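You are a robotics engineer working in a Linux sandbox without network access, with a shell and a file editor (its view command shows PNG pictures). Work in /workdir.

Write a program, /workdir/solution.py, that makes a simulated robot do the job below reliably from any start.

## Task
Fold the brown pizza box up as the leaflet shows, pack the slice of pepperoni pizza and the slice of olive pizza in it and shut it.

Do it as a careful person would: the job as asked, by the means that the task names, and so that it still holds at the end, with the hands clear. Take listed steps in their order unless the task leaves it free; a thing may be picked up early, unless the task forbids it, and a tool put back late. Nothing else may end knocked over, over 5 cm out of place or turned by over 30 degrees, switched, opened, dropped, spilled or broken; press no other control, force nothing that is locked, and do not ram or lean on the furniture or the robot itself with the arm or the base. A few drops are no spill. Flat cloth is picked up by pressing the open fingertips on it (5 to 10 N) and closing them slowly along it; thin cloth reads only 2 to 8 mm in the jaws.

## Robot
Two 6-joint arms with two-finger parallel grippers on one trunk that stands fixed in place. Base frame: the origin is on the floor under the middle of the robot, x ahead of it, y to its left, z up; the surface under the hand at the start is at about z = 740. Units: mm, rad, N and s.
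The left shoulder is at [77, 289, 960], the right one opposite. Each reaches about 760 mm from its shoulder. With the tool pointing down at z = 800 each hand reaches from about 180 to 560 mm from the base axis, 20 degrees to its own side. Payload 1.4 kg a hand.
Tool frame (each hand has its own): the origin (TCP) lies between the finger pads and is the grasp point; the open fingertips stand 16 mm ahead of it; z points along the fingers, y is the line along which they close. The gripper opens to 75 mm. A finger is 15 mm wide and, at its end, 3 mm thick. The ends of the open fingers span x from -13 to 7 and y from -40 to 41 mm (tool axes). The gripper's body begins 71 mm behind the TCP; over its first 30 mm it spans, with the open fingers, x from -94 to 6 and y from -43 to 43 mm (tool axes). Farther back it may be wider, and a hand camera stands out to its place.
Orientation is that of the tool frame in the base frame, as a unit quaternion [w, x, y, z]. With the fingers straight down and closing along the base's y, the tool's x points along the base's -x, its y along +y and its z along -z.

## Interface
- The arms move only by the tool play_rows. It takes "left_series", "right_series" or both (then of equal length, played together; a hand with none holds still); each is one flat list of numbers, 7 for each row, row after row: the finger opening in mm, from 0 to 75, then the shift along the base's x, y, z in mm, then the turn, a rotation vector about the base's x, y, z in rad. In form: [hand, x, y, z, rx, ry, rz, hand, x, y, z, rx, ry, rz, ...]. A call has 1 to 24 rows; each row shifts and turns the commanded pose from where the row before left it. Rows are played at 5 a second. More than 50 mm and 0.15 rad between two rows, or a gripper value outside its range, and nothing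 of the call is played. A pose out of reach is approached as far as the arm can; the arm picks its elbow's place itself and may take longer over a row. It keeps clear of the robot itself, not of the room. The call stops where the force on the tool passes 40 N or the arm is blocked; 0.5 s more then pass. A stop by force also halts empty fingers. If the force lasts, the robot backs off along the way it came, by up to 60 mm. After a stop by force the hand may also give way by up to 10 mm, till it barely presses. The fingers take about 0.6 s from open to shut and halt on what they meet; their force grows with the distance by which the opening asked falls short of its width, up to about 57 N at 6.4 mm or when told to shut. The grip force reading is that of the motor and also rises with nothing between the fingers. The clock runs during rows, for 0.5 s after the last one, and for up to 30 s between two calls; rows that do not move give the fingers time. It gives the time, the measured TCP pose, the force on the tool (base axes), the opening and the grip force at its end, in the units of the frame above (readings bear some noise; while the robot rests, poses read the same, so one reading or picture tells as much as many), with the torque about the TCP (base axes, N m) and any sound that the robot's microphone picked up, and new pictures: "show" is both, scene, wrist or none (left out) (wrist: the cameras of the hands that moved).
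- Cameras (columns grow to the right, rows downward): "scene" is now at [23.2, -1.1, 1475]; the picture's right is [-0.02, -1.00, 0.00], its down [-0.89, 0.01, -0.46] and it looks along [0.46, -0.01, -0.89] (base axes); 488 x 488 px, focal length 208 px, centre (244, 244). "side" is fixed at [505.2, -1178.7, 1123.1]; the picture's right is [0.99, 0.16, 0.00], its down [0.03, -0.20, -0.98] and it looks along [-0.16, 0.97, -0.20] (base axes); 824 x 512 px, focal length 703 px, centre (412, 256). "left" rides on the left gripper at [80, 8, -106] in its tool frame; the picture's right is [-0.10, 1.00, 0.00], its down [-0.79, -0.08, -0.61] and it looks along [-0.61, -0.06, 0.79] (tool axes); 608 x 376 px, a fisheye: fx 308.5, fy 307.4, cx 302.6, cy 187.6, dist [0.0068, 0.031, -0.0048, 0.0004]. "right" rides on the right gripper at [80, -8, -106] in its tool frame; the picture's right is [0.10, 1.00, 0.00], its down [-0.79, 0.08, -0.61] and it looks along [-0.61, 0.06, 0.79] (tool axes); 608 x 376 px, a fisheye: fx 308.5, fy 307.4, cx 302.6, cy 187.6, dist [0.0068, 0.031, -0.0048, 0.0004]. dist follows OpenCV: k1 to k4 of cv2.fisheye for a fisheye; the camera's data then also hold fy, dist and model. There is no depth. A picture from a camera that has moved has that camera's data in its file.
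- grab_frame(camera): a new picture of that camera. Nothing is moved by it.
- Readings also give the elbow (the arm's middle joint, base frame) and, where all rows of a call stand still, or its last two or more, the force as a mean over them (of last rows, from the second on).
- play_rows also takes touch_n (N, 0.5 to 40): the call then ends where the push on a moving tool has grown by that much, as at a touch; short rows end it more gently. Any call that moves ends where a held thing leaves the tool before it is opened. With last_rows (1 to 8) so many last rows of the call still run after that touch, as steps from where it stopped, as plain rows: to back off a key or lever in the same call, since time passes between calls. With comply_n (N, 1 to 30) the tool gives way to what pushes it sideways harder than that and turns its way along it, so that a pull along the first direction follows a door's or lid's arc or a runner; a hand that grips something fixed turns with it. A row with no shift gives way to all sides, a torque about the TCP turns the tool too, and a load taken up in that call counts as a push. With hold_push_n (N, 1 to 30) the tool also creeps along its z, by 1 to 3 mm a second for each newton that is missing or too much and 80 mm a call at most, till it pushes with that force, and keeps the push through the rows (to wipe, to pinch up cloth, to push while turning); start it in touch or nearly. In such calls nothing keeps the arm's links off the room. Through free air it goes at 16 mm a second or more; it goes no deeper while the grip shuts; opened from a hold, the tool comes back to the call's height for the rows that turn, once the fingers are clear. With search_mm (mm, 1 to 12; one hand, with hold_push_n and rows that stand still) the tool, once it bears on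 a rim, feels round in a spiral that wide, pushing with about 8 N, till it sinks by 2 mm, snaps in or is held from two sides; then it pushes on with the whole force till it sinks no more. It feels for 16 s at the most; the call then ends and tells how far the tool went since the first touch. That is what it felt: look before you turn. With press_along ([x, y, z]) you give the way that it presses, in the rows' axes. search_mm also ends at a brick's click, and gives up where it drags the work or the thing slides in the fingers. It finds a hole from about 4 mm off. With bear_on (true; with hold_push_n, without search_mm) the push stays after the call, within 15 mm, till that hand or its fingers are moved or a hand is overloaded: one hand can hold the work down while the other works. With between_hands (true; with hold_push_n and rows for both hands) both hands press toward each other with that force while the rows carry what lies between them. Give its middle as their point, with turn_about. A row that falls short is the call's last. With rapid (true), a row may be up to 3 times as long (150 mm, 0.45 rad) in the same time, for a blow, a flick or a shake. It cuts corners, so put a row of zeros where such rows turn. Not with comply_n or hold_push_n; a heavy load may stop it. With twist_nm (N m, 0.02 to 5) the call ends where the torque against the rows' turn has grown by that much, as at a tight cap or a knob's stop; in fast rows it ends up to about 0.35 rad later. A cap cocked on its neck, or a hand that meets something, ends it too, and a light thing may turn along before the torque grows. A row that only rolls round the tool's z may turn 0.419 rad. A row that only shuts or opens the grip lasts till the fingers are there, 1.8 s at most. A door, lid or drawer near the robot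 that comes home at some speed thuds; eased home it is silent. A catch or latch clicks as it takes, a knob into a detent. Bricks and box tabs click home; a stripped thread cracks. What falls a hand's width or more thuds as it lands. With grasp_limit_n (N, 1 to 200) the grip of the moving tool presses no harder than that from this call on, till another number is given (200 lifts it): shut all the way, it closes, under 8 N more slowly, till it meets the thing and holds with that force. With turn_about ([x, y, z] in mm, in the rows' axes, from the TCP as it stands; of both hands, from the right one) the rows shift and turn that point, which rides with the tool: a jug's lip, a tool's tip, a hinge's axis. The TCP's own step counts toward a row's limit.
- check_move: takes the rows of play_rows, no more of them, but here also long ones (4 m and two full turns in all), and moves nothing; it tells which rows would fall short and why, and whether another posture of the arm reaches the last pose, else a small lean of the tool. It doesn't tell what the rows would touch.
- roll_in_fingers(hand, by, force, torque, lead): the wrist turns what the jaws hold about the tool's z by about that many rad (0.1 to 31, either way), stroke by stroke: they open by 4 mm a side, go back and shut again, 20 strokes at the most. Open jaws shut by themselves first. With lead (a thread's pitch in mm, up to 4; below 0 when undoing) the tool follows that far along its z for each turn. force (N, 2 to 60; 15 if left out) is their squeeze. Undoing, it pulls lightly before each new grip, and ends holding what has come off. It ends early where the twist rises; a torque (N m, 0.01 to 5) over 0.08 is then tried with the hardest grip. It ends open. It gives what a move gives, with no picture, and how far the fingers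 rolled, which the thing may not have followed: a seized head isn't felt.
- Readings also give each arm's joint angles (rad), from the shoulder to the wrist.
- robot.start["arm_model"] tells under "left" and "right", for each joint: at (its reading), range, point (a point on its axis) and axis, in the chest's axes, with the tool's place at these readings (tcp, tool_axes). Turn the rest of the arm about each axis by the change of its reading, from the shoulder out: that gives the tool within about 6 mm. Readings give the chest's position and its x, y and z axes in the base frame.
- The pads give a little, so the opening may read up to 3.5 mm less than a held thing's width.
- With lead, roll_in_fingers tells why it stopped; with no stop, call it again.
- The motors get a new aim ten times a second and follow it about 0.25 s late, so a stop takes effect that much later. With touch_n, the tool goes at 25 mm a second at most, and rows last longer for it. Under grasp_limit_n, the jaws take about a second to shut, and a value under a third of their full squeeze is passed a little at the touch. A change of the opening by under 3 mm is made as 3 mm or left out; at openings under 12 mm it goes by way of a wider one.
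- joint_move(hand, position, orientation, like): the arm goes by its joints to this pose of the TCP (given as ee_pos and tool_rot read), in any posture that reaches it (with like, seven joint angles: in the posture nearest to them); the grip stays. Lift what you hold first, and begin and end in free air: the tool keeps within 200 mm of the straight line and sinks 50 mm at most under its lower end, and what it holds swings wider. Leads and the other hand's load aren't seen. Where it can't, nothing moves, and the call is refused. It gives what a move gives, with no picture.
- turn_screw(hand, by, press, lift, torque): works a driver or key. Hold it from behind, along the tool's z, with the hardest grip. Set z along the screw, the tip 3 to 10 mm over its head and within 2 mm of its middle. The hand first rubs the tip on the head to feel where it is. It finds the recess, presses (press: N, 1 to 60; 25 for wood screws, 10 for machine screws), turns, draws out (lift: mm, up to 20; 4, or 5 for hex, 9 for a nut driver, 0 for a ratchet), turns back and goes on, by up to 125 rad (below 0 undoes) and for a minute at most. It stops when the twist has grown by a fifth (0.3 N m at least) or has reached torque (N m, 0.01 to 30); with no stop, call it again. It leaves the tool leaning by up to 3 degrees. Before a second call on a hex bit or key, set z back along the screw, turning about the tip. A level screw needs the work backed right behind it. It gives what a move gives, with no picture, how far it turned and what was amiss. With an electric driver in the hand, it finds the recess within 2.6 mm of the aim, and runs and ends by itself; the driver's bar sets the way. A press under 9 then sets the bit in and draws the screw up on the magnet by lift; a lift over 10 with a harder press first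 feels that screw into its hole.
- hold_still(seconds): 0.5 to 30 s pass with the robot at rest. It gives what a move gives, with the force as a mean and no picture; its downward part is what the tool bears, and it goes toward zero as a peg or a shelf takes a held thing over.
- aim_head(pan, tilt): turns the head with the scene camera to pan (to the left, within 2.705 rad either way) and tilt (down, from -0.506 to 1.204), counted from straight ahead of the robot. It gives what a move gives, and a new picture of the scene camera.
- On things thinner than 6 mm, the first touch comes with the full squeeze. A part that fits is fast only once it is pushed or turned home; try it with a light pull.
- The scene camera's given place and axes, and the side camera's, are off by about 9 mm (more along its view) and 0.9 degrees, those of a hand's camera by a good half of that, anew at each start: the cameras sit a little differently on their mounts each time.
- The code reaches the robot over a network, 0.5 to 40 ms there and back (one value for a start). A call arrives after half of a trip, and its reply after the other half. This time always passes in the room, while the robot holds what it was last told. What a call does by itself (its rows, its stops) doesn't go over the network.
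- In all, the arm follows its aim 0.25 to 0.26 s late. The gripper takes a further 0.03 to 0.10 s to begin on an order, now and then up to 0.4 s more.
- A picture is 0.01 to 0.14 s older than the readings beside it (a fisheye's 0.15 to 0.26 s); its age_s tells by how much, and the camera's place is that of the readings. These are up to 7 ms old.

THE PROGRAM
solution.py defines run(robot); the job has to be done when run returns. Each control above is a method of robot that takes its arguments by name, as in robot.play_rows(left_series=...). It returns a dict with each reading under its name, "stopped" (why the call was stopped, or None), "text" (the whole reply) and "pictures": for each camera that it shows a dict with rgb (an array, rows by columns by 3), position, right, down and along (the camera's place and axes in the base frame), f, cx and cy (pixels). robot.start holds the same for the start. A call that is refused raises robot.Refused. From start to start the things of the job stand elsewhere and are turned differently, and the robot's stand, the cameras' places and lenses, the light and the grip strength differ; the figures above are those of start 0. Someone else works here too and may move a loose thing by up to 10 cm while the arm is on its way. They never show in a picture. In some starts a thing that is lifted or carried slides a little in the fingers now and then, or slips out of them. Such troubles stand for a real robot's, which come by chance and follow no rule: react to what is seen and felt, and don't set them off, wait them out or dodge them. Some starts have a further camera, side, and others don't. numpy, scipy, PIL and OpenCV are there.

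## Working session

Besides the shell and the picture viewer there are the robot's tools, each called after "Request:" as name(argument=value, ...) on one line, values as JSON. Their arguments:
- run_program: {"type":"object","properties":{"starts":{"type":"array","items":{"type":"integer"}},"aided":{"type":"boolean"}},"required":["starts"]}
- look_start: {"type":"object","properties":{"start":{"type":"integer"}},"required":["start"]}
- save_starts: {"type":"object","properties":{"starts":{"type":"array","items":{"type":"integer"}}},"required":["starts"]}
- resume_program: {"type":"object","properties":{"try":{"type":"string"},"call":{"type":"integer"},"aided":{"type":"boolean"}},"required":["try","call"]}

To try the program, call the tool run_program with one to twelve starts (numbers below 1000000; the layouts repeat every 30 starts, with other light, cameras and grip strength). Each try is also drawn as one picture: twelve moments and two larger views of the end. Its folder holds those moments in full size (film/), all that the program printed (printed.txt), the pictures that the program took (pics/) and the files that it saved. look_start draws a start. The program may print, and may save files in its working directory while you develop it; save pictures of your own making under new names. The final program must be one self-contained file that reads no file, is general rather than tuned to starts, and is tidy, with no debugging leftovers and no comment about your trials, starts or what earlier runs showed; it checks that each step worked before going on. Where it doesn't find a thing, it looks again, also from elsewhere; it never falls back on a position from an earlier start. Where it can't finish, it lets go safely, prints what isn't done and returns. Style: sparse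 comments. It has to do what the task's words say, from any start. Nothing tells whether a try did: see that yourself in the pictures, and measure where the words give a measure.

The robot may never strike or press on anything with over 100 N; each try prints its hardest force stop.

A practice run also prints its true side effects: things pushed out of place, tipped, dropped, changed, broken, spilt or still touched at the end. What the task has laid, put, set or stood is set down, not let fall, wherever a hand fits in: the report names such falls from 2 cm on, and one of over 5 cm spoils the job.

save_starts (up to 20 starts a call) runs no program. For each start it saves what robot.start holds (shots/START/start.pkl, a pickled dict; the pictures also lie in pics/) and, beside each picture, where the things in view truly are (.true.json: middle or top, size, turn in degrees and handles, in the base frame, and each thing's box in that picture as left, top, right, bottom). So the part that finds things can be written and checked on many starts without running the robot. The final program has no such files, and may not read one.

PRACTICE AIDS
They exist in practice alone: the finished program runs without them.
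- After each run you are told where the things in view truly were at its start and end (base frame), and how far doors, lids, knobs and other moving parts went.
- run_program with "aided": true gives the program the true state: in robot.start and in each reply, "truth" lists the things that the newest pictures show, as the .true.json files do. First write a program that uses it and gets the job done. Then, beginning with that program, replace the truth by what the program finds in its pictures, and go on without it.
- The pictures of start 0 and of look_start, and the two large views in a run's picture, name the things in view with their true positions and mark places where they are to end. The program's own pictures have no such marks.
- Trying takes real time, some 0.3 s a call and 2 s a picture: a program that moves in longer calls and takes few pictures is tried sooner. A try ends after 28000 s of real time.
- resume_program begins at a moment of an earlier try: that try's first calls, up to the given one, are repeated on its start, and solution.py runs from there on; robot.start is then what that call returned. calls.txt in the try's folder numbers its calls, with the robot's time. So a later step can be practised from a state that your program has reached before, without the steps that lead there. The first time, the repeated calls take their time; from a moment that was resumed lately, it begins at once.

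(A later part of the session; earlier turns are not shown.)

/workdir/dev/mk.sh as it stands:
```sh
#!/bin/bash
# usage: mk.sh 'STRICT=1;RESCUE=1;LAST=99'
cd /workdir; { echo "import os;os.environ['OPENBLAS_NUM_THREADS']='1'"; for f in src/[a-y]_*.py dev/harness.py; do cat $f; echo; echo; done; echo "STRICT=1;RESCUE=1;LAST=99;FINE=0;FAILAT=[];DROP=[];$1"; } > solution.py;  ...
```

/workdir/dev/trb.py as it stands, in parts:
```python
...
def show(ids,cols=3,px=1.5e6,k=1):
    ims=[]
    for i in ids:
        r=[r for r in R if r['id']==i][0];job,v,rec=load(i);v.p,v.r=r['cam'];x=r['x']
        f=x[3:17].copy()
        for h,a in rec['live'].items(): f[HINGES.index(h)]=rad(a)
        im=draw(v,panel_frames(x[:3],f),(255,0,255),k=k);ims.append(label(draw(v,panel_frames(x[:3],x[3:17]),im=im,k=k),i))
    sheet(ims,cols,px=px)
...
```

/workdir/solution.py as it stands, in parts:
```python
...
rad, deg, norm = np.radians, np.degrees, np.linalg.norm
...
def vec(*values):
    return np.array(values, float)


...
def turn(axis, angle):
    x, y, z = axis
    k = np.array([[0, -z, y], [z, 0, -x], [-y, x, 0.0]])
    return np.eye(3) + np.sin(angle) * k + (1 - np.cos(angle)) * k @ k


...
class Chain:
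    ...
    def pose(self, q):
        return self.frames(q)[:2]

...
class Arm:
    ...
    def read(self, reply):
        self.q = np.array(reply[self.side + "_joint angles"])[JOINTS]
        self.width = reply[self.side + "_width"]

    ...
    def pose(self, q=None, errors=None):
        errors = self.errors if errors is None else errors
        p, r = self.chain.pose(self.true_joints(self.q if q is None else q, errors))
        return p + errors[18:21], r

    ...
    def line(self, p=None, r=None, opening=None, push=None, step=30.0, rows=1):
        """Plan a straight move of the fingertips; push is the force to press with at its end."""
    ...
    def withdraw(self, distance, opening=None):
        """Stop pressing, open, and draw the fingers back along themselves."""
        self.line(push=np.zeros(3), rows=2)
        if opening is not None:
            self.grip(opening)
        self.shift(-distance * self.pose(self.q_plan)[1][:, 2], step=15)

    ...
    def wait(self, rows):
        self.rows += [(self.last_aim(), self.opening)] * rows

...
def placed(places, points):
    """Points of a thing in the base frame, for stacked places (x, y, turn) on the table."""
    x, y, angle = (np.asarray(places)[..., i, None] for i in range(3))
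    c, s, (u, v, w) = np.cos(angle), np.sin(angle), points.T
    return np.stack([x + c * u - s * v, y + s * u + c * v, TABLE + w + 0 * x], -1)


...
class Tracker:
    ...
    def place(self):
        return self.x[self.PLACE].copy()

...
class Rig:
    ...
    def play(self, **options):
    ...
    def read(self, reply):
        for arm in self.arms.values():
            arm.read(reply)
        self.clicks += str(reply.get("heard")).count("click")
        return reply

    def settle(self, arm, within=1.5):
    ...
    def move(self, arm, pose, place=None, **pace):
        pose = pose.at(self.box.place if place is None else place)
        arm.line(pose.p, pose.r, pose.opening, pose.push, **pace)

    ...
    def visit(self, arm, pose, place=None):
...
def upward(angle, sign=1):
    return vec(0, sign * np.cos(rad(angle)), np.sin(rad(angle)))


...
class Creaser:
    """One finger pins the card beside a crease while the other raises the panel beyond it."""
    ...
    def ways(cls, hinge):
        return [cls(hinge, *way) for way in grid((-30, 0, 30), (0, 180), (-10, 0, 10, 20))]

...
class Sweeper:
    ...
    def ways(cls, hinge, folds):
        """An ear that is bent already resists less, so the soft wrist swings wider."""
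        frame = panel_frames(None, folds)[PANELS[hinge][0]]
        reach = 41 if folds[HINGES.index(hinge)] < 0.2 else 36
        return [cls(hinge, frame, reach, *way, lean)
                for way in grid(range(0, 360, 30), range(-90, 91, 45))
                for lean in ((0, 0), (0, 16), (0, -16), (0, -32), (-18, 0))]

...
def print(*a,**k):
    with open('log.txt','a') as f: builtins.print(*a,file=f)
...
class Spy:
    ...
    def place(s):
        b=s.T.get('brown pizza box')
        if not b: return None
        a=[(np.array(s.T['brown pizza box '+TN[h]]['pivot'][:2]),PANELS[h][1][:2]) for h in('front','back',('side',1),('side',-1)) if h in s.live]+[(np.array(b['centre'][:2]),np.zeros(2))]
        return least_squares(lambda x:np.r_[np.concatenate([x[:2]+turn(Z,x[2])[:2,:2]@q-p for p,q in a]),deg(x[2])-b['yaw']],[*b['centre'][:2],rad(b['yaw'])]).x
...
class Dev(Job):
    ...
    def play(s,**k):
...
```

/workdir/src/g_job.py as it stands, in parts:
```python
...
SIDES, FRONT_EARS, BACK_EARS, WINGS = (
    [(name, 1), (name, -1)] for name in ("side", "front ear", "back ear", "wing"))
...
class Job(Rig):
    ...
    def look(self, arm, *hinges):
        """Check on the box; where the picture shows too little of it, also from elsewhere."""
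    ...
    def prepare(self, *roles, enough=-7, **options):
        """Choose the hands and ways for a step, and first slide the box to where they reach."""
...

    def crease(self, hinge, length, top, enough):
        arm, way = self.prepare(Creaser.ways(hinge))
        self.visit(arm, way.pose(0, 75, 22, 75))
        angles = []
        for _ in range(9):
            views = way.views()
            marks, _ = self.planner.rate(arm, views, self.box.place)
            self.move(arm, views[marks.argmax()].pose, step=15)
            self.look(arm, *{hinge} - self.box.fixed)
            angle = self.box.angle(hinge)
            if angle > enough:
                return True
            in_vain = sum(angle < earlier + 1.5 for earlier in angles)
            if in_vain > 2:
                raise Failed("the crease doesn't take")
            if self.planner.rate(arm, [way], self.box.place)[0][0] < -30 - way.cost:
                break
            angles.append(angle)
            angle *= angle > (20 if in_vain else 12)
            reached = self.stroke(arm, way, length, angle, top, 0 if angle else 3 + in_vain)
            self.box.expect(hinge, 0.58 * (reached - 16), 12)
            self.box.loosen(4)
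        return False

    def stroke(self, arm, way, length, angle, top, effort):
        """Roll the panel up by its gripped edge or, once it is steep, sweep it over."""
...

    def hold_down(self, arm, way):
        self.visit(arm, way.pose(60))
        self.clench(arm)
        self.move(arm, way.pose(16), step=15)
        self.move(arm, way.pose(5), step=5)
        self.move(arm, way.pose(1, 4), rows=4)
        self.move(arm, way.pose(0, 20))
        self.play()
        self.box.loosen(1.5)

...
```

```bash
cd /workdir && cat src/b_arm.py; cat dev/harness.py
```

```text
LINK_MASS = vec(1.47, 0.98, 0.47, 0.40, 0.75)
STIFFNESS = vec(80, 80, 80, 10, 10, 10) * 1e3
JOINT_MARGIN = vec(0.1, 0.1, 0.1, 0.08, 0.1, 0.06)
HOME = vec(0.4, 0.7, 1.5, 0.9, 1.57, 0.0)


class Arm:
    """One arm: its error model, its planned rows, and the pose that it was last told."""

    # Joint offsets, joint gains, backlash, shift of the base, shift and turn of the camera.
    MEAN = np.r_[np.zeros(12), vec(-3, -1, 0, -1, 0, -1.5) / 1e3, np.zeros(9)]
    SPREAD = np.r_[vec(20, 25, 25, 45, 45, 50) / 1e3, np.full(6, 0.01), np.full(6, 0.0012),
                   2, 2, 4, np.full(3, 6.0), np.full(3, 0.009)]

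    def __init__(self, start, side):
        self.side, self.sign = side, 1 if side == "left" else -1
        self.chain = Chain(start, side)
        self.errors = self.MEAN.copy()
        self.read(start)
        self.told = self.chain.pose(self.q)
        self.q_told, self.q_plan = self.q.copy(), self.q.copy()
        self.drift, self.trail, self.rows = np.zeros(6), np.zeros((2, 6)), []
        self.opening, self.push, self.aside, self.load = 75.0, np.zeros(6), np.zeros(3), None
        view = View(start["pictures"][side], side)
        w, x, y, z = start[side + "_tool_rot"]
        r = Rotation.from_quat([x, y, z, w]).as_matrix()
        self.mount = r.T @ (view.p - start[side + "_ee_pos"]) - TIP * Z, r.T @ view.r

    def read(self, reply):
        self.q = np.array(reply[self.side + "_joint angles"])[JOINTS]
        self.width = reply[self.side + "_width"]

    def true_joints(self, q, errors):
        return q + errors[:6] + errors[6:12] * (q - HOME) + errors[12:18] * self.drift

    def pose(self, q=None, errors=None):
        errors = self.errors if errors is None else errors
        p, r = self.chain.pose(self.true_joints(self.q if q is None else q, errors))
        return p + errors[18:21], r

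    def lag(self):
        return self.pose(self.q_plan)[0] - self.pose()[0]

    def balls(self, q, opening=None):
        opening = self.opening if opening is None else opening
        return self.chain.balls(self.true_joints(q, self.errors), opening) + self.errors[18:21]

    def camera(self, q=None, errors=None):
        errors = self.errors if errors is None else errors
        p, r = self.pose(q, errors)
        return p + r @ (self.mount[0] + errors[21:24]), r @ rot_exp(errors[24:]) @ self.mount[1]

    def solve(self, p, r):
        """Joint readings for stacked true poses, and the room (rad) to the nearest limit."""
        e, chain = self.errors, self.chain
        q, spare = chain.solve(p - e[18:21], r)
        q = (q - self.true_joints(np.zeros(6), e)) / (1 + e[6:12])
        room = np.minimum(q - chain.low, chain.high - q) - JOINT_MARGIN
        return q, np.minimum(room.min(-1), (spare - 6) / 100)

    def dead_band(self, q):
        """How far each joint trails its aim through friction."""
        p, r, points, axes = self.chain.frames(q)
        centres = np.vstack([(points[1:4] + points[2:5]) / 2, points[5], p + r @ vec(-35, 0, -100)])
        load = abs(LINK_MASS @ cross(centres - points[1], 9.81e-3 * Z) @ axes[1])
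        return vec(5, 3 + 2.1 * load, 15, 13, 10, 9) / 1e3

    def lead(self, q):
        band = self.dead_band(q) + np.where(self.drift > 0, *self.trail)
        return self.drift * band + self.chain.torques(q, self.push) / STIFFNESS

    def last_aim(self):
        return self.rows[-1][0] if self.rows else self.q_told

    def add_aim(self, aim):
        aim = np.clip(aim, self.chain.low + 0.03, self.chain.high - 0.03)
        last = self.last_aim()
        (p0, r0), (p1, r1) = self.chain.pose(last), self.chain.pose(aim)
        count = int(max(norm(p1 - p0) / 45, norm(rot_log(r1 @ r0.T)) / 0.135)) + 1
        self.rows += [(last + (aim - last) * (i + 1) / count, self.opening) for i in range(count)]

    def add(self, q):
        self.drift = np.clip(self.drift + (q - self.q_plan) / 0.002, -1, 1)
        self.q_plan = q
        self.add_aim(q + self.lead(q))

    def line(self, p=None, r=None, opening=None, push=None, step=30.0, rows=1):
        """Plan a straight move of the fingertips; push is the force to press with at its end."""
        p0, r0 = self.pose(self.q_plan)
        p, r = p0 if p is None else p, r0 if r is None else r
        spin = rot_log(r @ r0.T)
        pushes = self.push, self.push if push is None else np.r_[push, 0, 0, 0][:6]
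        openings = self.opening, self.opening if opening is None else opening
        harder = norm(pushes[1][:3]) - norm(pushes[0][:3])
        count = int(np.ceil(max(rows, norm(p - p0) / step, norm(spin) / 0.11, harder / 3)))
        for t in np.arange(1, count + 1) / count:
            self.push = pushes[0] + (pushes[1] - pushes[0]) * t
            self.opening = openings[0] + (openings[1] - openings[0]) * t
            q, room = self.solve(p0 + (p - p0) * t, rot_exp(spin * t) @ r0)
            if room < -0.25:
                raise Failed(f"a pose is out of the {self.side} arm's reach")
            self.add(q)

    def shift(self, by, **options):
        self.line(self.pose(self.q_plan)[0] + by, **options)

    def withdraw(self, distance, opening=None):
        """Stop pressing, open, and draw the fingers back along themselves."""
        self.line(push=np.zeros(3), rows=2)
        if opening is not None:
            self.grip(opening)
        self.shift(-distance * self.pose(self.q_plan)[1][:, 2], step=15)

    def retreat(self):
        """Let go and draw back as far as the arm can, along the fingers and then upward."""
        with suppress(Failed):
            self.withdraw(30, min(75, self.width + 25) if self.width > 1.5 else None)
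        with suppress(Failed):
            self.shift(45 * Z, step=15)

    def grip(self, opening, rows=3):
        self.opening = opening
        self.wait(rows)

    def wait(self, rows):
        self.rows += [(self.last_aim(), self.opening)] * rows

    def trim(self):
        """Learn from what the joints still lack, and plan a row that takes it up."""
        error, band = self.q_plan - self.q, self.dead_band(self.q)
        self.trail += np.array([self.drift > 0.9, self.drift < -0.9]) * error * self.drift
        self.trail = np.clip(self.trail, -0.4 * band, 0.6 * band)
        self.drift = np.where(np.abs(error) > 0.003, np.sign(error), self.drift)
        self.add_aim(self.q_plan + self.lead(self.q_plan))

    def series(self, count):
        self.wait(max(0, count - len(self.rows)))
        values = []
        for self.q_told, opening in self.rows[:count]:
            p, r = self.chain.pose(self.q_told)
            p = p + self.aside
            shift = p - TIP * r[:, 2] - self.told[0] + TIP * self.told[1][:, 2]
            values += [np.clip(opening, 0, 75), *shift, *rot_log(r @ self.told[1].T)]
            self.told = p, r
        del self.rows[:count]
        return [float(v) for v in values]

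    def resume(self, rows):
        """Go on with these rows from where a stop has left the arm."""
        aim, opening = rows[0]
        self.rows = [(q, opening) for q in np.linspace(self.q_told, aim, 9)[1:]] + rows[1:]

    def forget_plan(self):
        self.rows, self.push, self.drift, self.aside = [], np.zeros(6), np.zeros(6), np.zeros(3)
        self.q_plan = self.q.copy()
import pickle,time,os,builtins,traceback
from scipy.optimize import least_squares
np.set_printoptions(precision=1,suppress=True,linewidth=200)
def print(*a,**k):
    with open('log.txt','a') as f: builtins.print(*a,file=f)
TN={'front':'front wall','top':'wall top','inner':'inner wall','back':'back wall','lid':'lid','flap':'lid flap'}
for _s,_n in((1,'right'),(-1,'left')):
    TN.update({('side',_s):_n+' side',('front ear',_s):_n+' front ear',('back ear',_s):_n+' back ear',('wing',_s):_n+' lid wing'})
def short(n): return n if isinstance(n,str) else ''.join(w[0] for w in n[0].split())+('+' if n[1]>0 else '-')
class Abort(Exception): pass
class Spy:
    KNOWN=('stopped','text','clock','truth','pictures','taken','chest','head pan','left_','right_','left joints allow','right joints allow','stops so far')
    def __init__(s,robot,n=0):
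        s.r=robot;s.start=robot.start;s.Refused=robot.Refused;s.n=n;s.A={};s.job=None;s.played=None,n;s.note(robot.start)
    def note(s,r):
        s.clock=r.get('clock',0);s.last=r;s.T={t['name']:t for t in r.get('truth',[])}
        s.live={h:s.T['brown pizza box '+TN[h]]['now'] for h in HINGES if 'brown pizza box '+TN[h] in s.T}
        ch={h:v for h,v in s.live.items() if abs(v-s.A.get(h,0))>1.5};s.A.update(ch);return ch
    def place(s):
        b=s.T.get('brown pizza box')
        if not b: return None
        a=[(np.array(s.T['brown pizza box '+TN[h]]['pivot'][:2]),PANELS[h][1][:2]) for h in('front','back',('side',1),('side',-1)) if h in s.live]+[(np.array(b['centre'][:2]),np.zeros(2))]
        return least_squares(lambda x:np.r_[np.concatenate([x[:2]+turn(Z,x[2])[:2,:2]@q-p for p,q in a]),deg(x[2])-b['yaw']],[*b['centre'][:2],rad(b['yaw'])]).x
    def __getattr__(s,name):
        f=getattr(s.r,name)
        def g(**kw):
            try: r=f(**kw)
            except s.Refused as e:
                print('! refused',name,e);raise
            s.n+=1;ch=s.note(r)
            if name=='play_rows': s.played=r,s.n
            if r.get('stopped'): print(f'! {s.n}',r['stopped'][:110])
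            for k in r:
                if not k.startswith(s.KNOWN): print(f'! {s.n}',k,str(r[k])[:120])
            if name=='play_rows' and s.job:
                st=[x for x in traceback.extract_stack()[:-1] if x.name not in('play','slice_picture','settle','visit','look','glance','viewpoint','insist','still_picture','box_picture')][-1];b=s.T.get('brown pizza box',{});B=turn(Z,s.job.box.x[2]);o=''
                for a in s.job.arms.values():
                    a.read(r)
                    if a.side+'_series' in kw: o+=f" {a.side[0]}{np.round((a.pose()[0]-vec(*s.job.box.x[:2],741.4))@B)} lag{a.lag()@B} w{a.width} g{r.get(a.side+'_grip_force')} F{np.round(vec(*r.get(a.side+'_mean force',r[a.side+'_force']))@B)}"
                print(f'    {s.n} {st.name}:{st.lineno}{re.sub(r"  +"," ",o)} |',' '.join(f'{short(h)}={v:.0f}' for h,v in ch.items()) if st.name not in('seat_tabs',) else ' '.join(f'{s.live.get(h,-1):.1f}' for h in(*FRONT,*SIDES,*FRONT_EARS))+' tab%.2f/%.2f'%tuple(sum(l*upward(a,-1) for l,a in zip((48.2,6.8,49.2),np.cumsum([s.live.get(h,0) for h in FRONT])))[1:]),*map(int,b.get('centre',[])),b.get('yaw'),b.get('tilt'))
            if STRICT and ('held thing' not in (r.get('stopped') or 'held thing') or any('out of reach' in k for k in r)): raise Abort('stop')
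            return r
        return g
class Dev(Job):
    offset=None
    def play(s,**k):
        while FINE and traceback.extract_stack()[-2].name==FINE and any(len(a.rows)>2 for a in s.arms.values()):
            rest={a:a.rows[2:] for a in s.arms.values()}
            for a in rest: del a.rows[2:]
            super().play(**k)
            for a in rest: a.rows=rest[a]
        super().play(**k)
        if FAILAT and s.robot.n>=FAILAT[0]:
            del FAILAT[0]
            for a in s.arms.values(): s.take_up(a);a.forget_plan()
            raise Failed('injected')
    def picture(s,camera):
        v=super().picture(camera);r=s.robot;os.makedirs('v',exist_ok=True);pic=dict(r.last['pictures'][camera]);cv2.imwrite(f'v/{r.n:04d}_{camera}.jpg',pic.pop('rgb')[...,::-1],[1,97,cv2.IMWRITE_JPEG_SAMPLING_FACTOR,0x111111])
        v.rec=dict(n=r.n,cam=camera,pic=pic,x=s.box.x.copy(),cov=s.box.cov.astype('f8'),arms={k:(a.q,a.drift,a.width) for k,a in s.arms.items()},live=r.live,A=dict(r.A),place=r.place(),offset=s.offset,board=s.board,T={k:t for k,t in r.T.items() if 'pizza box ' not in k or 'leaflet' in k},by=[x.name for x in traceback.extract_stack()[-7:-1] if x.name not in('glance','still_picture')],hinges=None)
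        pickle.dump(v.rec,open(f'v/{r.n:04d}.pkl','wb'));return v
    def track(s,view,hinges=(),held=False):
        view.rec.update(hinges=hinges,held=held,fixed=set(s.box.fixed));pickle.dump(view.rec,open(f'v/{view.rec["n"]:04d}.pkl','wb'))
        w=s.box.locate(view,hinges,held);ok=w>0.3;r=s.robot;o=f'  L{r.n} {view.name[0]} {"ok" if ok else "NO"}{w:.2f}';t=r.place();bad=False
        if t is not None and s.offset is not None:
            e=(s.box.place-t-s.offset)*vec(1,1,57.3);o+=f' e{e}'
            if np.abs(e*vec(1,1,2)).max()>7:
                bad=True
                if RESCUE: s.box.adopt(np.r_[t+s.offset,s.box.folds,view.rec['x'][17:]],s.box.cov)
        for h,v in r.live.items():
            d=s.box.angle(h)-v
            if h in hinges or abs(d)>4: o+=f' {short(h)}={v:.0f}{d:+.0f}'
            if abs(d)>4:
                bad|=abs(d)>9
                if RESCUE: s.box.expect(h,v,1.5)
        print(o,'BAD' if bad else '');return ok or RESCUE
    def turned_out(s,arm,hoped,*feared):
        real=s.box.recognise;r=s.robot
        def spied(view,states,h):
            view.rec.update(states=states,fixed=set(s.box.fixed));pickle.dump(view.rec,open(f'v/{view.rec["n"]:04d}.pkl','wb'))
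            st=real(view,states,h);t=r.place()
            print(f'  L{r.n} recognise',None if st is None else states.index(st),'' if t is None or s.offset is None else (s.box.place-t-s.offset)*vec(1,1,57.3),*[f'{short(h)}={s.box.angle(h):.0f}/{r.A.get(h,0):.0f}' for h in hoped]);return st
        s.box.recognise=spied
        try: return super().turned_out(arm,hoped,*feared)
        finally: del s.box.recognise
    def seat_tabs(s,arm,way):
        s.extra=(arm.side,vars(way));save(s,7.5);super().seat_tabs(arm,way)
    def lay(s,arm,way,place):
        if DROP and DROP.pop(0):
            s.move(arm,way.pose(66,0),place,step=12);s.play();arm.load=None;arm.grip(arm.width+12);s.play();arm.load=way,place;arm.grip(0,15);s.play();raise Failed('test drop')
        super().lay(arm,way,place)
    def true_slice(s,kind):
        t=s.robot.T.get(f'slice of {kind} pizza')
        if kind==UPTURNED: t=next((dict(t,yaw=t['yaw']+180) for k,t in s.robot.T.items() if 'slice' in k and t['tilt']>150),None)
        if t is None or s.offset is None: return None
        p=vec(*t['centre'][:2],0)-vec(*s.origin[:2],0);return vec(*(turn(Z,s.offset[2])@p)[:2]+s.origin[:2]+s.offset[:2],rad(t['yaw'])+s.offset[2])
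    def survey(s):
        ok=super().survey();print('  survey',ok);r=s.robot;t=r.place()
        if t is not None: s.origin=t;s.offset=s.box.place-t;print('  offset',s.offset*vec(1,1,57.3))
        print('  box',s.box.place*vec(1,1,57.3),'board',s.board*vec(1,1,57.3),'leaflet',s.things[0][0],'edge',s.edge[0][0].round(),s.edge[1]);return ok
    def prepare(s,*a,**k):
        t=time.process_time();o=super().prepare(*a,**k);n=len(o)//2
        print('  plan',s.box.place*vec(1,1,57.3),*[f'{x.side[0]}:{type(w).__name__}'+','.join(f'{k[:3]}{np.round(v)}' for k,v in vars(w).items() if k in('offset','flip','pitch','along','lean','heading','twist','grip','berth','cost')) for x,w in zip(o[:n],o[n:])],f'{time.process_time()-t:.0f}s');return o
    def carry(s,arm,way,path):
        print('  carry',arm.side[0],getattr(way,'wall','drag'),path[0]*vec(1,1,57.3),path[-1]*vec(1,1,57.3));super().carry(arm,way,path)
    def report(s,e):
        s.planner.caution=0 if isinstance(e,OutOfReach) else min(s.planner.caution+5,12)
        print('!',s.robot.n,'FAILED',str(e)[:50],*[f'{x.name}:{x.lineno}' for x in traceback.extract_tb(e.__traceback__)][1:])
        if STRICT: raise Abort('failed')
    def check_surroundings(s,views):
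        old=s.board,s.leaflet;super().check_surroundings(views)
        for n,a,b in zip(('board','leaflet'),old,(s.board,s.leaflet)):
            if a is not None and a is not b: print('!',s.robot.n,'MOVED',n,a,b)
def flat(o): return {k:v for k,v in vars(o).items() if k not in('robot','arms','left','right','box','chain','planner')}
uid=time.time()
def save(job,i):
    spy=job.robot;r,n=spy.played;name=f'ck{i}' if i%1==0 else f'ck{i}_{spy.n}'
    pickle.dump((tuple(r['left_joint angles'])+tuple(r['right_joint angles'])+(r['clock'],),uid,name),open(name+'.key','wb'))
    pickle.dump((n,i,dict(spy.start,pictures={k:dict(p,rgb=p['rgb'][:2,:2]) for k,p in spy.start['pictures'].items()}),spy.A,[flat(o) for o in(job,job.left,job.right,job.box)]),open(name+'.pkl','wb'))
def run(robot):
    spy=Spy(robot);first=0;key=tuple(robot.start['left_joint angles'])+tuple(robot.start['right_joint angles'])+(robot.start['clock'],)
    if robot.start['clock']>1:
        import glob
        C=[pickle.load(open(f,'rb')) for f in glob.glob('/workdir/runs/*/ck*.key')];_,run_,k=min((np.abs(np.array(c[0])-key).sum(),c[1],c[2]) for c in C)
        f=[f for f in glob.glob('/workdir/runs/*/ck*.key') if pickle.load(open(f,'rb'))[1:]==(run_,k)][0]
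        if 'FROM' in globals(): f='/workdir/runs/%s.key'%FROM[2]
        spy.n,first,spy.start,spy.A,D=pickle.load(open(f[:-3]+'pkl','rb'));job=Dev(spy);print('RESUMED',f)
        for o,d in zip((job,job.left,job.right,job.box),D): vars(o).update(d)
        job.things=[leaflet_block(job.leaflet),*board_blocks(job.board)]
        if 'FROM' in globals():
            rec=pickle.load(open('/workdir/runs/%s/v/%04d.pkl'%FROM[:2],'rb'));job.box.adopt(rec['x'],rec['cov']);spy.n=FROM[1];spy.A=rec['A'];vars(job).update(FROM[3])
            for a in job.arms.values(): a.read(robot.start);a.opening=a.width;job.take_up(a);a.forget_plan()
    else: job=Dev(spy)
    real=find_slice
    def spied(view,kind,floor,*a):
        p,m=real(view,kind,floor,*a);t=job.true_slice(kind);e=None if t is None else vec(*(p-t)[:2],deg(wrap(p[2]-t[2])));print(f'  S{spy.n}',kind,p*vec(1,1,57.3),f'{m:.2f}',e)
        return (t,1) if RESCUE and t is not None and np.abs(e).max()>14 else (p,m)
    globals()['find_slice']=spied
    real2=gauge_slice
    def spied2(view,kind,place,floor,sq):
        p,m=real2(view,kind,place,floor,sq);t=job.true_slice(kind);T=spy.T.get(f'slice of {kind} pizza',{})
        view.rec.update(gauge=(kind,place,floor));pickle.dump(view.rec,open(f'v/{view.rec["n"]:04d}.pkl','wb'))
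        print(f'  G{spy.n}',kind,f'{m:.2f} sq{sq} floor {floor:.0f} moved',within(place,p)*vec(1,1,57.3),'err',None if t is None else vec(*(p-t)[:2],deg(wrap(p[2]-t[2]))),T.get('centre',[0,0,749])[2]-749,T.get('tilt'));return p,m
    globals()['gauge_slice']=spied2
    spy.job=job
    try:
        if 'exp' in globals(): return exp(job)
        for i,step in enumerate(job.steps()):
            if i<first: continue
            if i>=LAST: break
            if i>first:
                save(job,i)
            print(f'STEP {i} call {spy.played[1]} {spy.clock:.0f}s cpu{time.process_time():.0f}',step[0])
            if not job.achieve(*step[1:]): raise Failed(step[0])
        job.finish()
        print('END done',spy.n,spy.clock)
    except Exception as e:
        print('END',spy.n,repr(e),[f'{x.name}:{x.lineno}' for x in traceback.extract_tb(e.__traceback__)][1:])
        if not STRICT: job.finish()
    spy.grab_frame(camera='scene');print('FINAL',' '.join(f'{short(h)}={v:.0f}' for h,v in {**spy.A,**spy.live}.items()))
```

```bash
cd /workdir && python3 - <<'E'
import re
old=open('old/final1.py').read()
a=old.index('    def crease(self'); b=old.index('    def hold_down(self')
s=open('src/g_job.py').read()
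c=s.index('    def crease(self'); d=s.index('    def hold_down(self')
open('src/g_job.py','w').write(s[:c]+old[a:b]+s[d:])
E
cat > exp/w3.py <<'E'
def trial(job,arm,way,hinge,length=38,press=23,limit=200,pull=3,rows=1,first=18,start=5.5,top=12,pre=3,light=9,slide=1.0,bite=3.5,da=3,close=17):
    def put(*where, rows=1, step=30, **forces):
        job.move(arm, way.pose(*where, **forces), rows=rows, step=step)
    def st():
        B=turn(Z,job.box.x[2]);p,r=arm.pose();p=(p-vec(*job.box.x[:2],740))@B;r=B.T@r;y=r[:,1]*np.sign(r[:,1]@way.out);h=y*(arm.width/2+1.25);L=job.robot.last
        return 'in%.0f/%.1f oz%.1f w%.1f g%.0f Fz%.0f a%.1f'%((p-h-way.point)@way.out,(p-h)[2],(p+h)[2],arm.width,L[arm.side+'_grip_force'],L[arm.side+'_force'][2],job.robot.live.get(hinge,-1))+' Fx%.0f box%.1f'%(vec(*L[arm.side+'_force'])@B@way.out,(placed(job.robot.place()+job.off2,way.point[None])[0]-placed(job.box.place,way.point[None])[0])@B@way.out)
    out=length;back=70-out
    put(start, 75, back, 16, step=10)
    job.settle(arm)
    put(start, 75, back, 7, step=6)
    put(start, 75, back, 5, press=first, share=0, rows=3)
    width=70
    for i, opening in enumerate(np.arange(72, width - close, -3)):
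        put(start * max(0.4, 1 - i / 11), max(opening, width - 2), back - min(i + 1, 2), opening=opening, press=first, share=0, rows=1 + (opening < width + 4))
    job.play(grasp_limit_n=light)
    a=st()
    width, back = arm.width, np.clip(arm.width + 1 - out, back - 10, back + 5)
    put(0, width, back, opening=width - bite, press=press, pull=pull-1)
    arm.wait(pre);reached=0
    while reached<top:
        reached += da
        back-=slide
        _, x, z = back * Y + length * upward(reached)
        width = np.hypot(x,z);lean = deg(np.arctan2(z, x))
        put(-lean, width - 1, back, opening=width - 1 - bite, press=press, roll=min(270, lean * 15), pull=pull,rows=rows)
    try: job.play(grasp_limit_n=limit)
    except Failed as e: print('stop',str(e)[:60])
    b=st()
    put(0,width,back,opening=width,press=8,rows=3)
    arm.line(opening=75, rows=3)
    arm.withdraw(22)
    job.play(grasp_limit_n=200)
    job.box.x[:3]=job.robot.place()+job.off2
    return a+' > '+b+' rest %.1f'%job.robot.live.get(hinge,-1)
def exp(job):
    hinge=WINGS[0]
    arm,way=job.prepare(Creaser.ways(hinge))
    job.visit(arm,way.pose(0,75,22,75));job.look(arm);job.off2=job.box.place-job.robot.place()
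    for k in VAR:
        print('T',*[f'{a}={b}' for a,b in k.items()],':',trial(job,arm,way,hinge,**k))
E
dev/mk.sh 'STRICT=0;RESCUE=0;VAR=[dict(limit=16,slide=0,bite=8),dict(),dict(),dict(slide=1.5),dict(slide=1.5),dict(slide=3),dict(press=28),dict(press=28),dict(press=28,slide=1.5),dict(press=29,limit=21,slide=0,bite=8),dict(press=29,limit=21,slide=0,bite=8)]' && cat exp/w3.py >> solution.py && python3 -c "import solution"; ls runs | tail -3; ls -d runs/095*
```

```text
104_start231
104_start232
104_start233
runs/095_start212
runs/095_start213
runs/095_start215
runs/095_start216
runs/095_start219
runs/095_start220
```

Request:
resume_program(try="095_start215", call=402, aided=true)

```text
start 215: the program ran to its end; ended at 1072 s after 74 calls; force stops 0; side effects: none; picture: runs/105_start215/film.png
truly, at the start (base frame, mm): brown pizza box middle [442.0, 63.0, 741.0], turned -17.0 degrees; slice of pepperoni pizza middle [369.0, -365.0, 761.0], turned -105.0 degrees; brown pizza box inside top [443.0, 64.0, 743.0], turned -17.0 degrees; slice of olive pizza middle [377.0, -258.0, 761.0], turned 77.0 degrees; brown pizza box left lid wing middle [413.0, 312.0, 741.0], turned to 0.0 degrees (shut 90.0, open 0.0); wooden serving board middle [373.0, -312.0, 746.0], turned -5.0 degrees; brown pizza box left back ear middle [371.0, 205.0, 741.0], turned to 0.0 degrees (shut 90.0, open 0.0); brown pizza box inner wall middle [393.0, -100.0, 741.0], turned to 0.0 degrees (shut 90.0, open 0.0); brown pizza box lid flap middle [540.0, 380.0, 741.0], turned to 0.0 degrees (shut 90.0, open 0.0); brown pizza box lid middle [509.0, 279.0, 741.0], turned to 0.0 degrees (shut 90.0, open 0.0); brown pizza box wall top middle [400.0, -74.0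, 741.0], turned to -0.0 degrees (shut 90.0, open 0.0); brown pizza box front wall middle [409.0, -48.0, 741.0], turned to -0.0 degrees (shut 90.0, open 0.0); brown pizza box left front ear middle [302.0, -17.0, 741.0], turned to -0.0 degrees (shut 90.0, open 0.0); brown pizza box back wall middle [476.0, 173.0, 741.0], turned to -0.0 degrees (shut 90.0, open 0.0); brown pizza box right front ear middle [514.0, -82.0, 741.0], turned to -0.0 degrees (shut 90.0, open 0.0); brown pizza box left side middle [337.0, 95.0, 741.0], turned to 0.0 degrees (shut 90.0, open 0.0)
truly, at the end (base frame, mm): brown pizza box middle [381.0, 156.0, 742.0], turned -2.0 degrees; slice of pepperoni pizza middle [369.0, -365.0, 761.0], turned -105.0 degrees; brown pizza box inside top [381.0, 158.0, 743.0], turned -2.0 degrees; slice of olive pizza middle [377.0, -258.0, 761.0], turned 77.0 degrees; brown pizza box right lid wing middle [489.0, 382.0, 742.0], turned to 0.6 degrees (shut 90.0, open 0.0); brown pizza box lid middle [388.0, 382.0, 741.0], turned to 0.0 degrees (shut 90.0, open 0.0); brown pizza box lid flap middle [391.0, 488.0, 742.0], turned to 0.1 degrees (shut 90.0, open 0.0); brown pizza box right back ear middle [444.0, 242.0, 766.0], turned to 89.8 degrees (shut 90.0, open 0.0); brown pizza box back wall middle [385.0, 272.0, 742.0], turned to -0.0 degrees (shut 90.0, open 0.0); brown pizza box left lid wing middle [288.0, 388.0, 742.0], turned to 0.1 degrees (shut 90.0, open 0.0); brown pizza box left back ear middle [324.0, 246.0, 766.0], turned to 89.9 degrees (shut 90.0, open 0.0); brown pizza box right side middle [468.0, 153.0, 766.0], turned to 89.9 degrees (shut 90.0, open 0.0); brown pizza box left side middle [295.0, 159.0, 766.0], turned to 89.2 degrees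 (shut 90.0, open 0.0); wooden serving board middle [373.0, -312.0, 746.0], turned -5.0 degrees; brown pizza box inner wall middle [379.0, 71.0, 766.0], turned to 88.5 degrees (shut 90.0, open 0.0); brown pizza box wall top middle [379.0, 67.0, 789.0], turned to 90.7 degrees (shut 90.0, open 0.0)
truly, parts that move: brown pizza box left lid wing turns from 90 (shut) to 0 (open) degrees: 0 at the start, 0 to 0.1 on the way, 0.1 at the end; brown pizza box left back ear turns from 90 (shut) to 0 (open) degrees: 0 at the start, 0 to 90 on the way, 89.9 at the end; brown pizza box inner wall turns from 90 (shut) to 0 (open) degrees: 0 at the start, 0 to 88.5 on the way, 88.5 at the end; brown pizza box lid flap turns from 90 (shut) to 0 (open) degrees: 0 at the start, 0 to 0.1 on the way, 0.1 at the end; brown pizza box lid turns from 90 (shut) to 0 (open) degrees: 0 at the start, 0 to 0.1 on the way, 0 at the end; brown pizza box wall top turns from 90 (shut) to 0 (open) degrees: -0 at the start, -0 to 90.7 on the way, 90.7 at the end; brown pizza box front wall turns from 90 (shut) to 0 (open) degrees: -0 at the start, -0 to 89.4 on the way, 89.4 at the end; brown pizza box left front ear turns from 90 (shut) to 0 (open) degrees: -0 at the start, -0 to 89.6 on the way, 89.6 at the end
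```

```bash
cd /workdir && grep -E "^T |^stop|^END|^!" $(ls -d runs/* | tail -1)/log.txt | cut -c1-200
```

```text
T limit=16 slide=0 bite=8 : in-24/0.3 oz-1.6 w59.4 g7 Fz14 a1.8 Fx3 box-0.0 > in-25/-0.0 oz6.6 w51.0 g0 Fz18 a0.1 Fx1 box-0.0 rest 0.1
T : in-21/1.3 oz-0.6 w57.1 g10 Fz15 a1.9 Fx3 box1.0 > in-24/-1.2 oz5.4 w50.5 g0 Fz20 a0.0 Fx2 box0.0 rest 0.1
T : in-23/0.4 oz-1.6 w58.4 g7 Fz15 a1.8 Fx4 box0.9 > in-24/-0.8 oz6.0 w51.1 g0 Fz20 a0.1 Fx2 box-0.0 rest 0.1
T slide=1.5 : in-21/1.0 oz-0.7 w57.4 g7 Fz16 a2.0 Fx4 box0.1 > in-23/-1.1 oz5.4 w49.1 g0 Fz20 a0.0 Fx1 box-0.9 rest 0.1
T slide=1.5 : in-22/0.7 oz-1.1 w57.4 g8 Fz15 a2.0 Fx3 box0.0 > in-22/-0.7 oz5.8 w49.0 g0 Fz20 a0.0 Fx1 box0.0 rest 0.1
T slide=3 : in-22/0.7 oz-1.8 w57.3 g11 Fz15 a0.6 Fx3 box0.8 > in-18/-0.7 oz5.7 w43.0 g0 Fz20 a0.7 Fx2 box-3.8 rest 0.7
T press=28 : in-21/1.3 oz-0.1 w57.4 g7 Fz16 a2.5 Fx3 box0.8 > in-23/-1.4 oz5.3 w50.6 g0 Fz23 a0.1 Fx2 box0.8 rest 0.1
T press=28 : in-21/1.1 oz-0.5 w56.2 g6 Fz15 a2.0 Fx3 box0.1 > in-24/-1.1 oz5.3 w50.9 g0 Fz24 a0.3 Fx3 box0.0 rest 0.3
T press=28 slide=1.5 : in-21/1.1 oz-0.5 w56.9 g8 Fz16 a2.7 Fx3 box0.9 > in-21/-1.2 oz5.8 w48.7 g0 Fz27 a1.0 Fx1 box-3.0 rest 1.0
T press=29 limit=21 slide=0 bite=8 : in-20/1.0 oz-0.9 w55.8 g8 Fz15 a2.5 Fx3 box0.0 > in-22/-0.6 oz6.0 w51.8 g14 Fz25 a14.8 Fx2 box0.0 rest 0.2
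T press=29 limit=21 slide=0 bite=8 : in-21/0.6 oz-1.1 w55.2 g6 Fz16 a1.6 Fx2 box-0.1 > in-24/-1.1 oz5.0 w50.0 g0 Fz26 a0.6 Fx2 box-0.1 rest 0.6
```

```bash
cd /workdir && python3 - <<'E'
s=open('exp/w3.py').read()
s=s.replace("close=17):","close=17,fine=0,hold=0):")
s=s.replace("""    put(0, width, back, opening=width - bite, press=press, pull=pull-1)
    arm.wait(pre);reached=0
""","""    def show():
        if fine: job.play(grasp_limit_n=limit);print('T   ',st())
    if fine: print('T   ',a)
    put(hold, width, back, opening=width - bite, press=press, pull=pull-1)
    show()
    arm.wait(pre);reached=-hold*1.5
    show()
""")
s=s.replace("roll=min(270, lean * 15), pull=pull,rows=rows)\n","roll=np.clip(lean * 15,0,270), pull=pull,rows=rows)\n        show()\n")
open('exp/w3.py','w').write(s)
E
dev/mk.sh 'STRICT=0;RESCUE=0;VAR=[dict(limit=16,slide=0,bite=8,fine=1),dict(press=28,slide=1.5,fine=1),dict(limit=16,slide=0,bite=8,fine=1,hold=4),dict(press=29,limit=21,slide=0,bite=8,fine=1,hold=4)]' && cat exp/w3.py >> solution.py && python3 -c "import solution"
```

```text
(no output)
```

Request:
resume_program(try="095_start215", call=402, aided=true)

```text
start 215: the program ran to its end; ended at 992 s after 51 calls; force stops 0; side effects: none; picture: runs/106_start215/film.png
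truly, at the start (base frame, mm): brown pizza box middle [442.0, 63.0, 741.0], turned -17.0 degrees; slice of pepperoni pizza middle [369.0, -365.0, 761.0], turned -105.0 degrees; brown pizza box inside top [443.0, 64.0, 743.0], turned -17.0 degrees; slice of olive pizza middle [377.0, -258.0, 761.0], turned 77.0 degrees; brown pizza box left lid wing middle [413.0, 312.0, 741.0], turned to 0.0 degrees (shut 90.0, open 0.0); wooden serving board middle [373.0, -312.0, 746.0], turned -5.0 degrees; brown pizza box left back ear middle [371.0, 205.0, 741.0], turned to 0.0 degrees (shut 90.0, open 0.0); brown pizza box inner wall middle [393.0, -100.0, 741.0], turned to 0.0 degrees (shut 90.0, open 0.0); brown pizza box lid flap middle [540.0, 380.0, 741.0], turned to 0.0 degrees (shut 90.0, open 0.0); brown pizza box lid middle [509.0, 279.0, 741.0], turned to 0.0 degrees (shut 90.0, open 0.0); brown pizza box wall top middle [400.0, -74.0, 741.0], turned to -0.0 degrees (shut 90.0, open 0.0); brown pizza box front wall middle [409.0, -48.0, 741.0], turned to -0.0 degrees (shut 90.0, open 0.0); brown pizza box left front ear middle [302.0, -17.0, 741.0], turned to -0.0 degrees (shut 90.0, open 0.0); brown pizza box back wall middle [476.0, 173.0, 741.0], turned to -0.0 degrees (shut 90.0, open 0.0); brown pizza box right front ear middle [514.0, -82.0, 741.0], turned to -0.0 degrees (shut 90.0, open 0.0); brown pizza box left side middle [337.0, 95.0, 741.0], turned to 0.0 degrees (shut 90.0, open 0.0)
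truly, at the end (base frame, mm): brown pizza box middle [390.0, 157.0, 742.0], turned -4.0 degrees; slice of pepperoni pizza middle [369.0, -365.0, 761.0], turned -105.0 degrees; brown pizza box inside top [390.0, 158.0, 743.0], turned -4.0 degrees; slice of olive pizza middle [377.0, -258.0, 761.0], turned 77.0 degrees; brown pizza box right lid wing middle [507.0, 378.0, 742.0], turned to 0.1 degrees (shut 90.0, open 0.0); brown pizza box lid middle [406.0, 382.0, 741.0], turned to 0.0 degrees (shut 90.0, open 0.0); brown pizza box lid flap middle [414.0, 488.0, 742.0], turned to 0.1 degrees (shut 90.0, open 0.0); brown pizza box right back ear middle [455.0, 240.0, 766.0], turned to 89.9 degrees (shut 90.0, open 0.0); brown pizza box back wall middle [398.0, 272.0, 742.0], turned to -0.0 degrees (shut 90.0, open 0.0); brown pizza box left lid wing middle [306.0, 393.0, 742.0], turned to 0.1 degrees (shut 90.0, open 0.0); brown pizza box left back ear middle [336.0, 249.0, 766.0], turned to 90.0 degrees (shut 90.0, open 0.0); brown pizza box right side middle [476.0, 150.0, 766.0], turned to 89.9 degrees (shut 90.0, open 0.0); brown pizza box left side middle [303.0, 163.0, 766.0], turned to 89.2 degrees (shut 90.0, open 0.0); wooden serving board middle [373.0, -312.0, 746.0], turned -5.0 degrees; brown pizza box inner wall middle [383.0, 72.0, 766.0], turned to 88.5 degrees (shut 90.0, open 0.0); brown pizza box wall top middle [383.0, 68.0, 789.0], turned to 90.7 degrees (shut 90.0, open 0.0)
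truly, parts that move: brown pizza box left lid wing turns from 90 (shut) to 0 (open) degrees: 0 at the start, 0 to 0.1 on the way, 0.1 at the end; brown pizza box left back ear turns from 90 (shut) to 0 (open) degrees: 0 at the start, 0 to 90 on the way, 90 at the end; brown pizza box inner wall turns from 90 (shut) to 0 (open) degrees: 0 at the start, 0 to 88.5 on the way, 88.5 at the end; brown pizza box lid flap turns from 90 (shut) to 0 (open) degrees: 0 at the start, 0 to 0.1 on the way, 0.1 at the end; brown pizza box lid turns from 90 (shut) to 0 (open) degrees: 0 at the start, 0 to 0.1 on the way, 0 at the end; brown pizza box wall top turns from 90 (shut) to 0 (open) degrees: -0 at the start, -0 to 90.7 on the way, 90.7 at the end; brown pizza box front wall turns from 90 (shut) to 0 (open) degrees: -0 at the start, -0 to 89.4 on the way, 89.4 at the end; brown pizza box left front ear turns from 90 (shut) to 0 (open) degrees: -0 at the start, -0 to 89.6 on the way, 89.6 at the end
```

```bash
cd /workdir && grep -E "^T |^stop|^END|^!" $(ls -d runs/* | tail -1)/log.txt | cut -c1-100
```

```text
T    in-24/0.7 oz-1.3 w59.6 g8 Fz14 a1.7 Fx3 box0.0
T    in-22/0.5 oz1.0 w56.6 g17 Fz18 a5.2 Fx3 box0.0
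T    in-21/0.8 oz1.6 w56.6 g16 Fz18 a5.3 Fx1 box0.0
T    in-23/0.4 oz2.9 w56.4 g15 Fz18 a8.5 Fx3 box0.0
T    in-24/0.4 oz4.5 w56.2 g15 Fz19 a10.8 Fx4 box0.0
T    in-24/0.3 oz5.7 w53.4 g0 Fz17 a0.0 Fx2 box0.0
T    in-24/0.4 oz6.7 w50.0 g0 Fz17 a0.1 Fx2 box-0.0
T limit=16 slide=0 bite=8 fine=1 : in-24/0.7 oz-1.3 w59.6 g8 Fz14 a1.7 Fx3 box0.0 > in-24/0.4 oz6.7 
T    in-20/0.7 oz-1.0 w55.9 g8 Fz17 a1.8 Fx3 box0.1
T    in-23/-1.8 oz-1.9 w55.5 g16 Fz26 a5.1 Fx2 box0.1
T    in-23/-1.9 oz-1.8 w55.5 g16 Fz25 a5.1 Fx2 box0.1
T    in-23/-1.3 oz0.1 w55.5 g16 Fz26 a7.0 Fx3 box0.1
T    in-24/-1.2 oz2.0 w55.3 g15 Fz26 a9.8 Fx3 box0.1
T    in-25/-1.1 oz3.5 w54.9 g23 Fz25 a12.0 Fx3 box0.1
T    in-22/-1.8 oz4.4 w48.5 g0 Fz26 a0.3 Fx1 box-1.6
T press=28 slide=1.5 fine=1 : in-20/0.7 oz-1.0 w55.9 g8 Fz17 a1.8 Fx3 box0.1 > in-22/-1.8 oz4.4 w48.
T    in-20/0.2 oz-1.7 w56.6 g8 Fz16 a2.2 Fx3 box0.5
T    in-15/-0.2 oz-3.6 w51.9 g12 Fz22 a0.1 Fx-0 box0.5
T    in-15/-0.2 oz-3.6 w51.9 g12 Fz23 a0.1 Fx-0 box0.5
T    in-17/-0.3 oz-2.1 w51.8 g12 Fz20 a2.7 Fx3 box0.5
T    in-17/-0.2 oz-0.3 w51.7 g11 Fz20 a5.1 Fx2 box0.5
T    in-18/-0.1 oz1.7 w51.6 g10 Fz20 a7.9 Fx3 box0.5
T    in-20/-0.9 oz2.4 w51.4 g10 Fz20 a10.5 Fx3 box0.5
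T    in-20/-1.4 oz3.5 w51.3 g9 Fz21 a12.8 Fx3 box0.5
T    in-21/-1.4 oz4.6 w49.4 g0 Fz20 a0.1 Fx3 box0.5
T limit=16 slide=0 bite=8 fine=1 hold=4 : in-20/0.2 oz-1.7 w56.6 g8 Fz16 a2.2 Fx3 box0.5 > in-21/-1.
T    in-20/0.8 oz-0.9 w55.9 g9 Fz16 a2.0 Fx2 box0.0
T    in-18/-3.2 oz-6.9 w52.4 g15 Fz28 a0.0 Fx-2 box0.0
T    in-18/-3.2 oz-6.9 w52.1 g17 Fz29 a0.0 Fx-2 box0.0
T    in-19/-1.6 oz-2.9 w52.0 g16 Fz26 a3.5 Fx2 box0.0
T    in-20/-1.9 oz-1.7 w51.9 g16 Fz24 a5.8 Fx2 box0.0
T    in-19/-1.0 oz1.1 w51.8 g15 Fz24 a8.4 Fx2 box0.0
T    in-21/-1.9 oz1.6 w51.6 g14 Fz25 a10.7 Fx3 box0.0
T    in-21/-1.3 oz4.0 w51.5 g14 Fz25 a13.4 Fx2 box0.0
T    in-21/-1.4 oz5.2 w48.7 g0 Fz24 a0.0 Fx2 box0.1
T press=29 limit=21 slide=0 bite=8 fine=1 hold=4 : in-20/0.8 oz-0.9 w55.9 g9 Fz16 a2.0 Fx2 box0.0 > 
```

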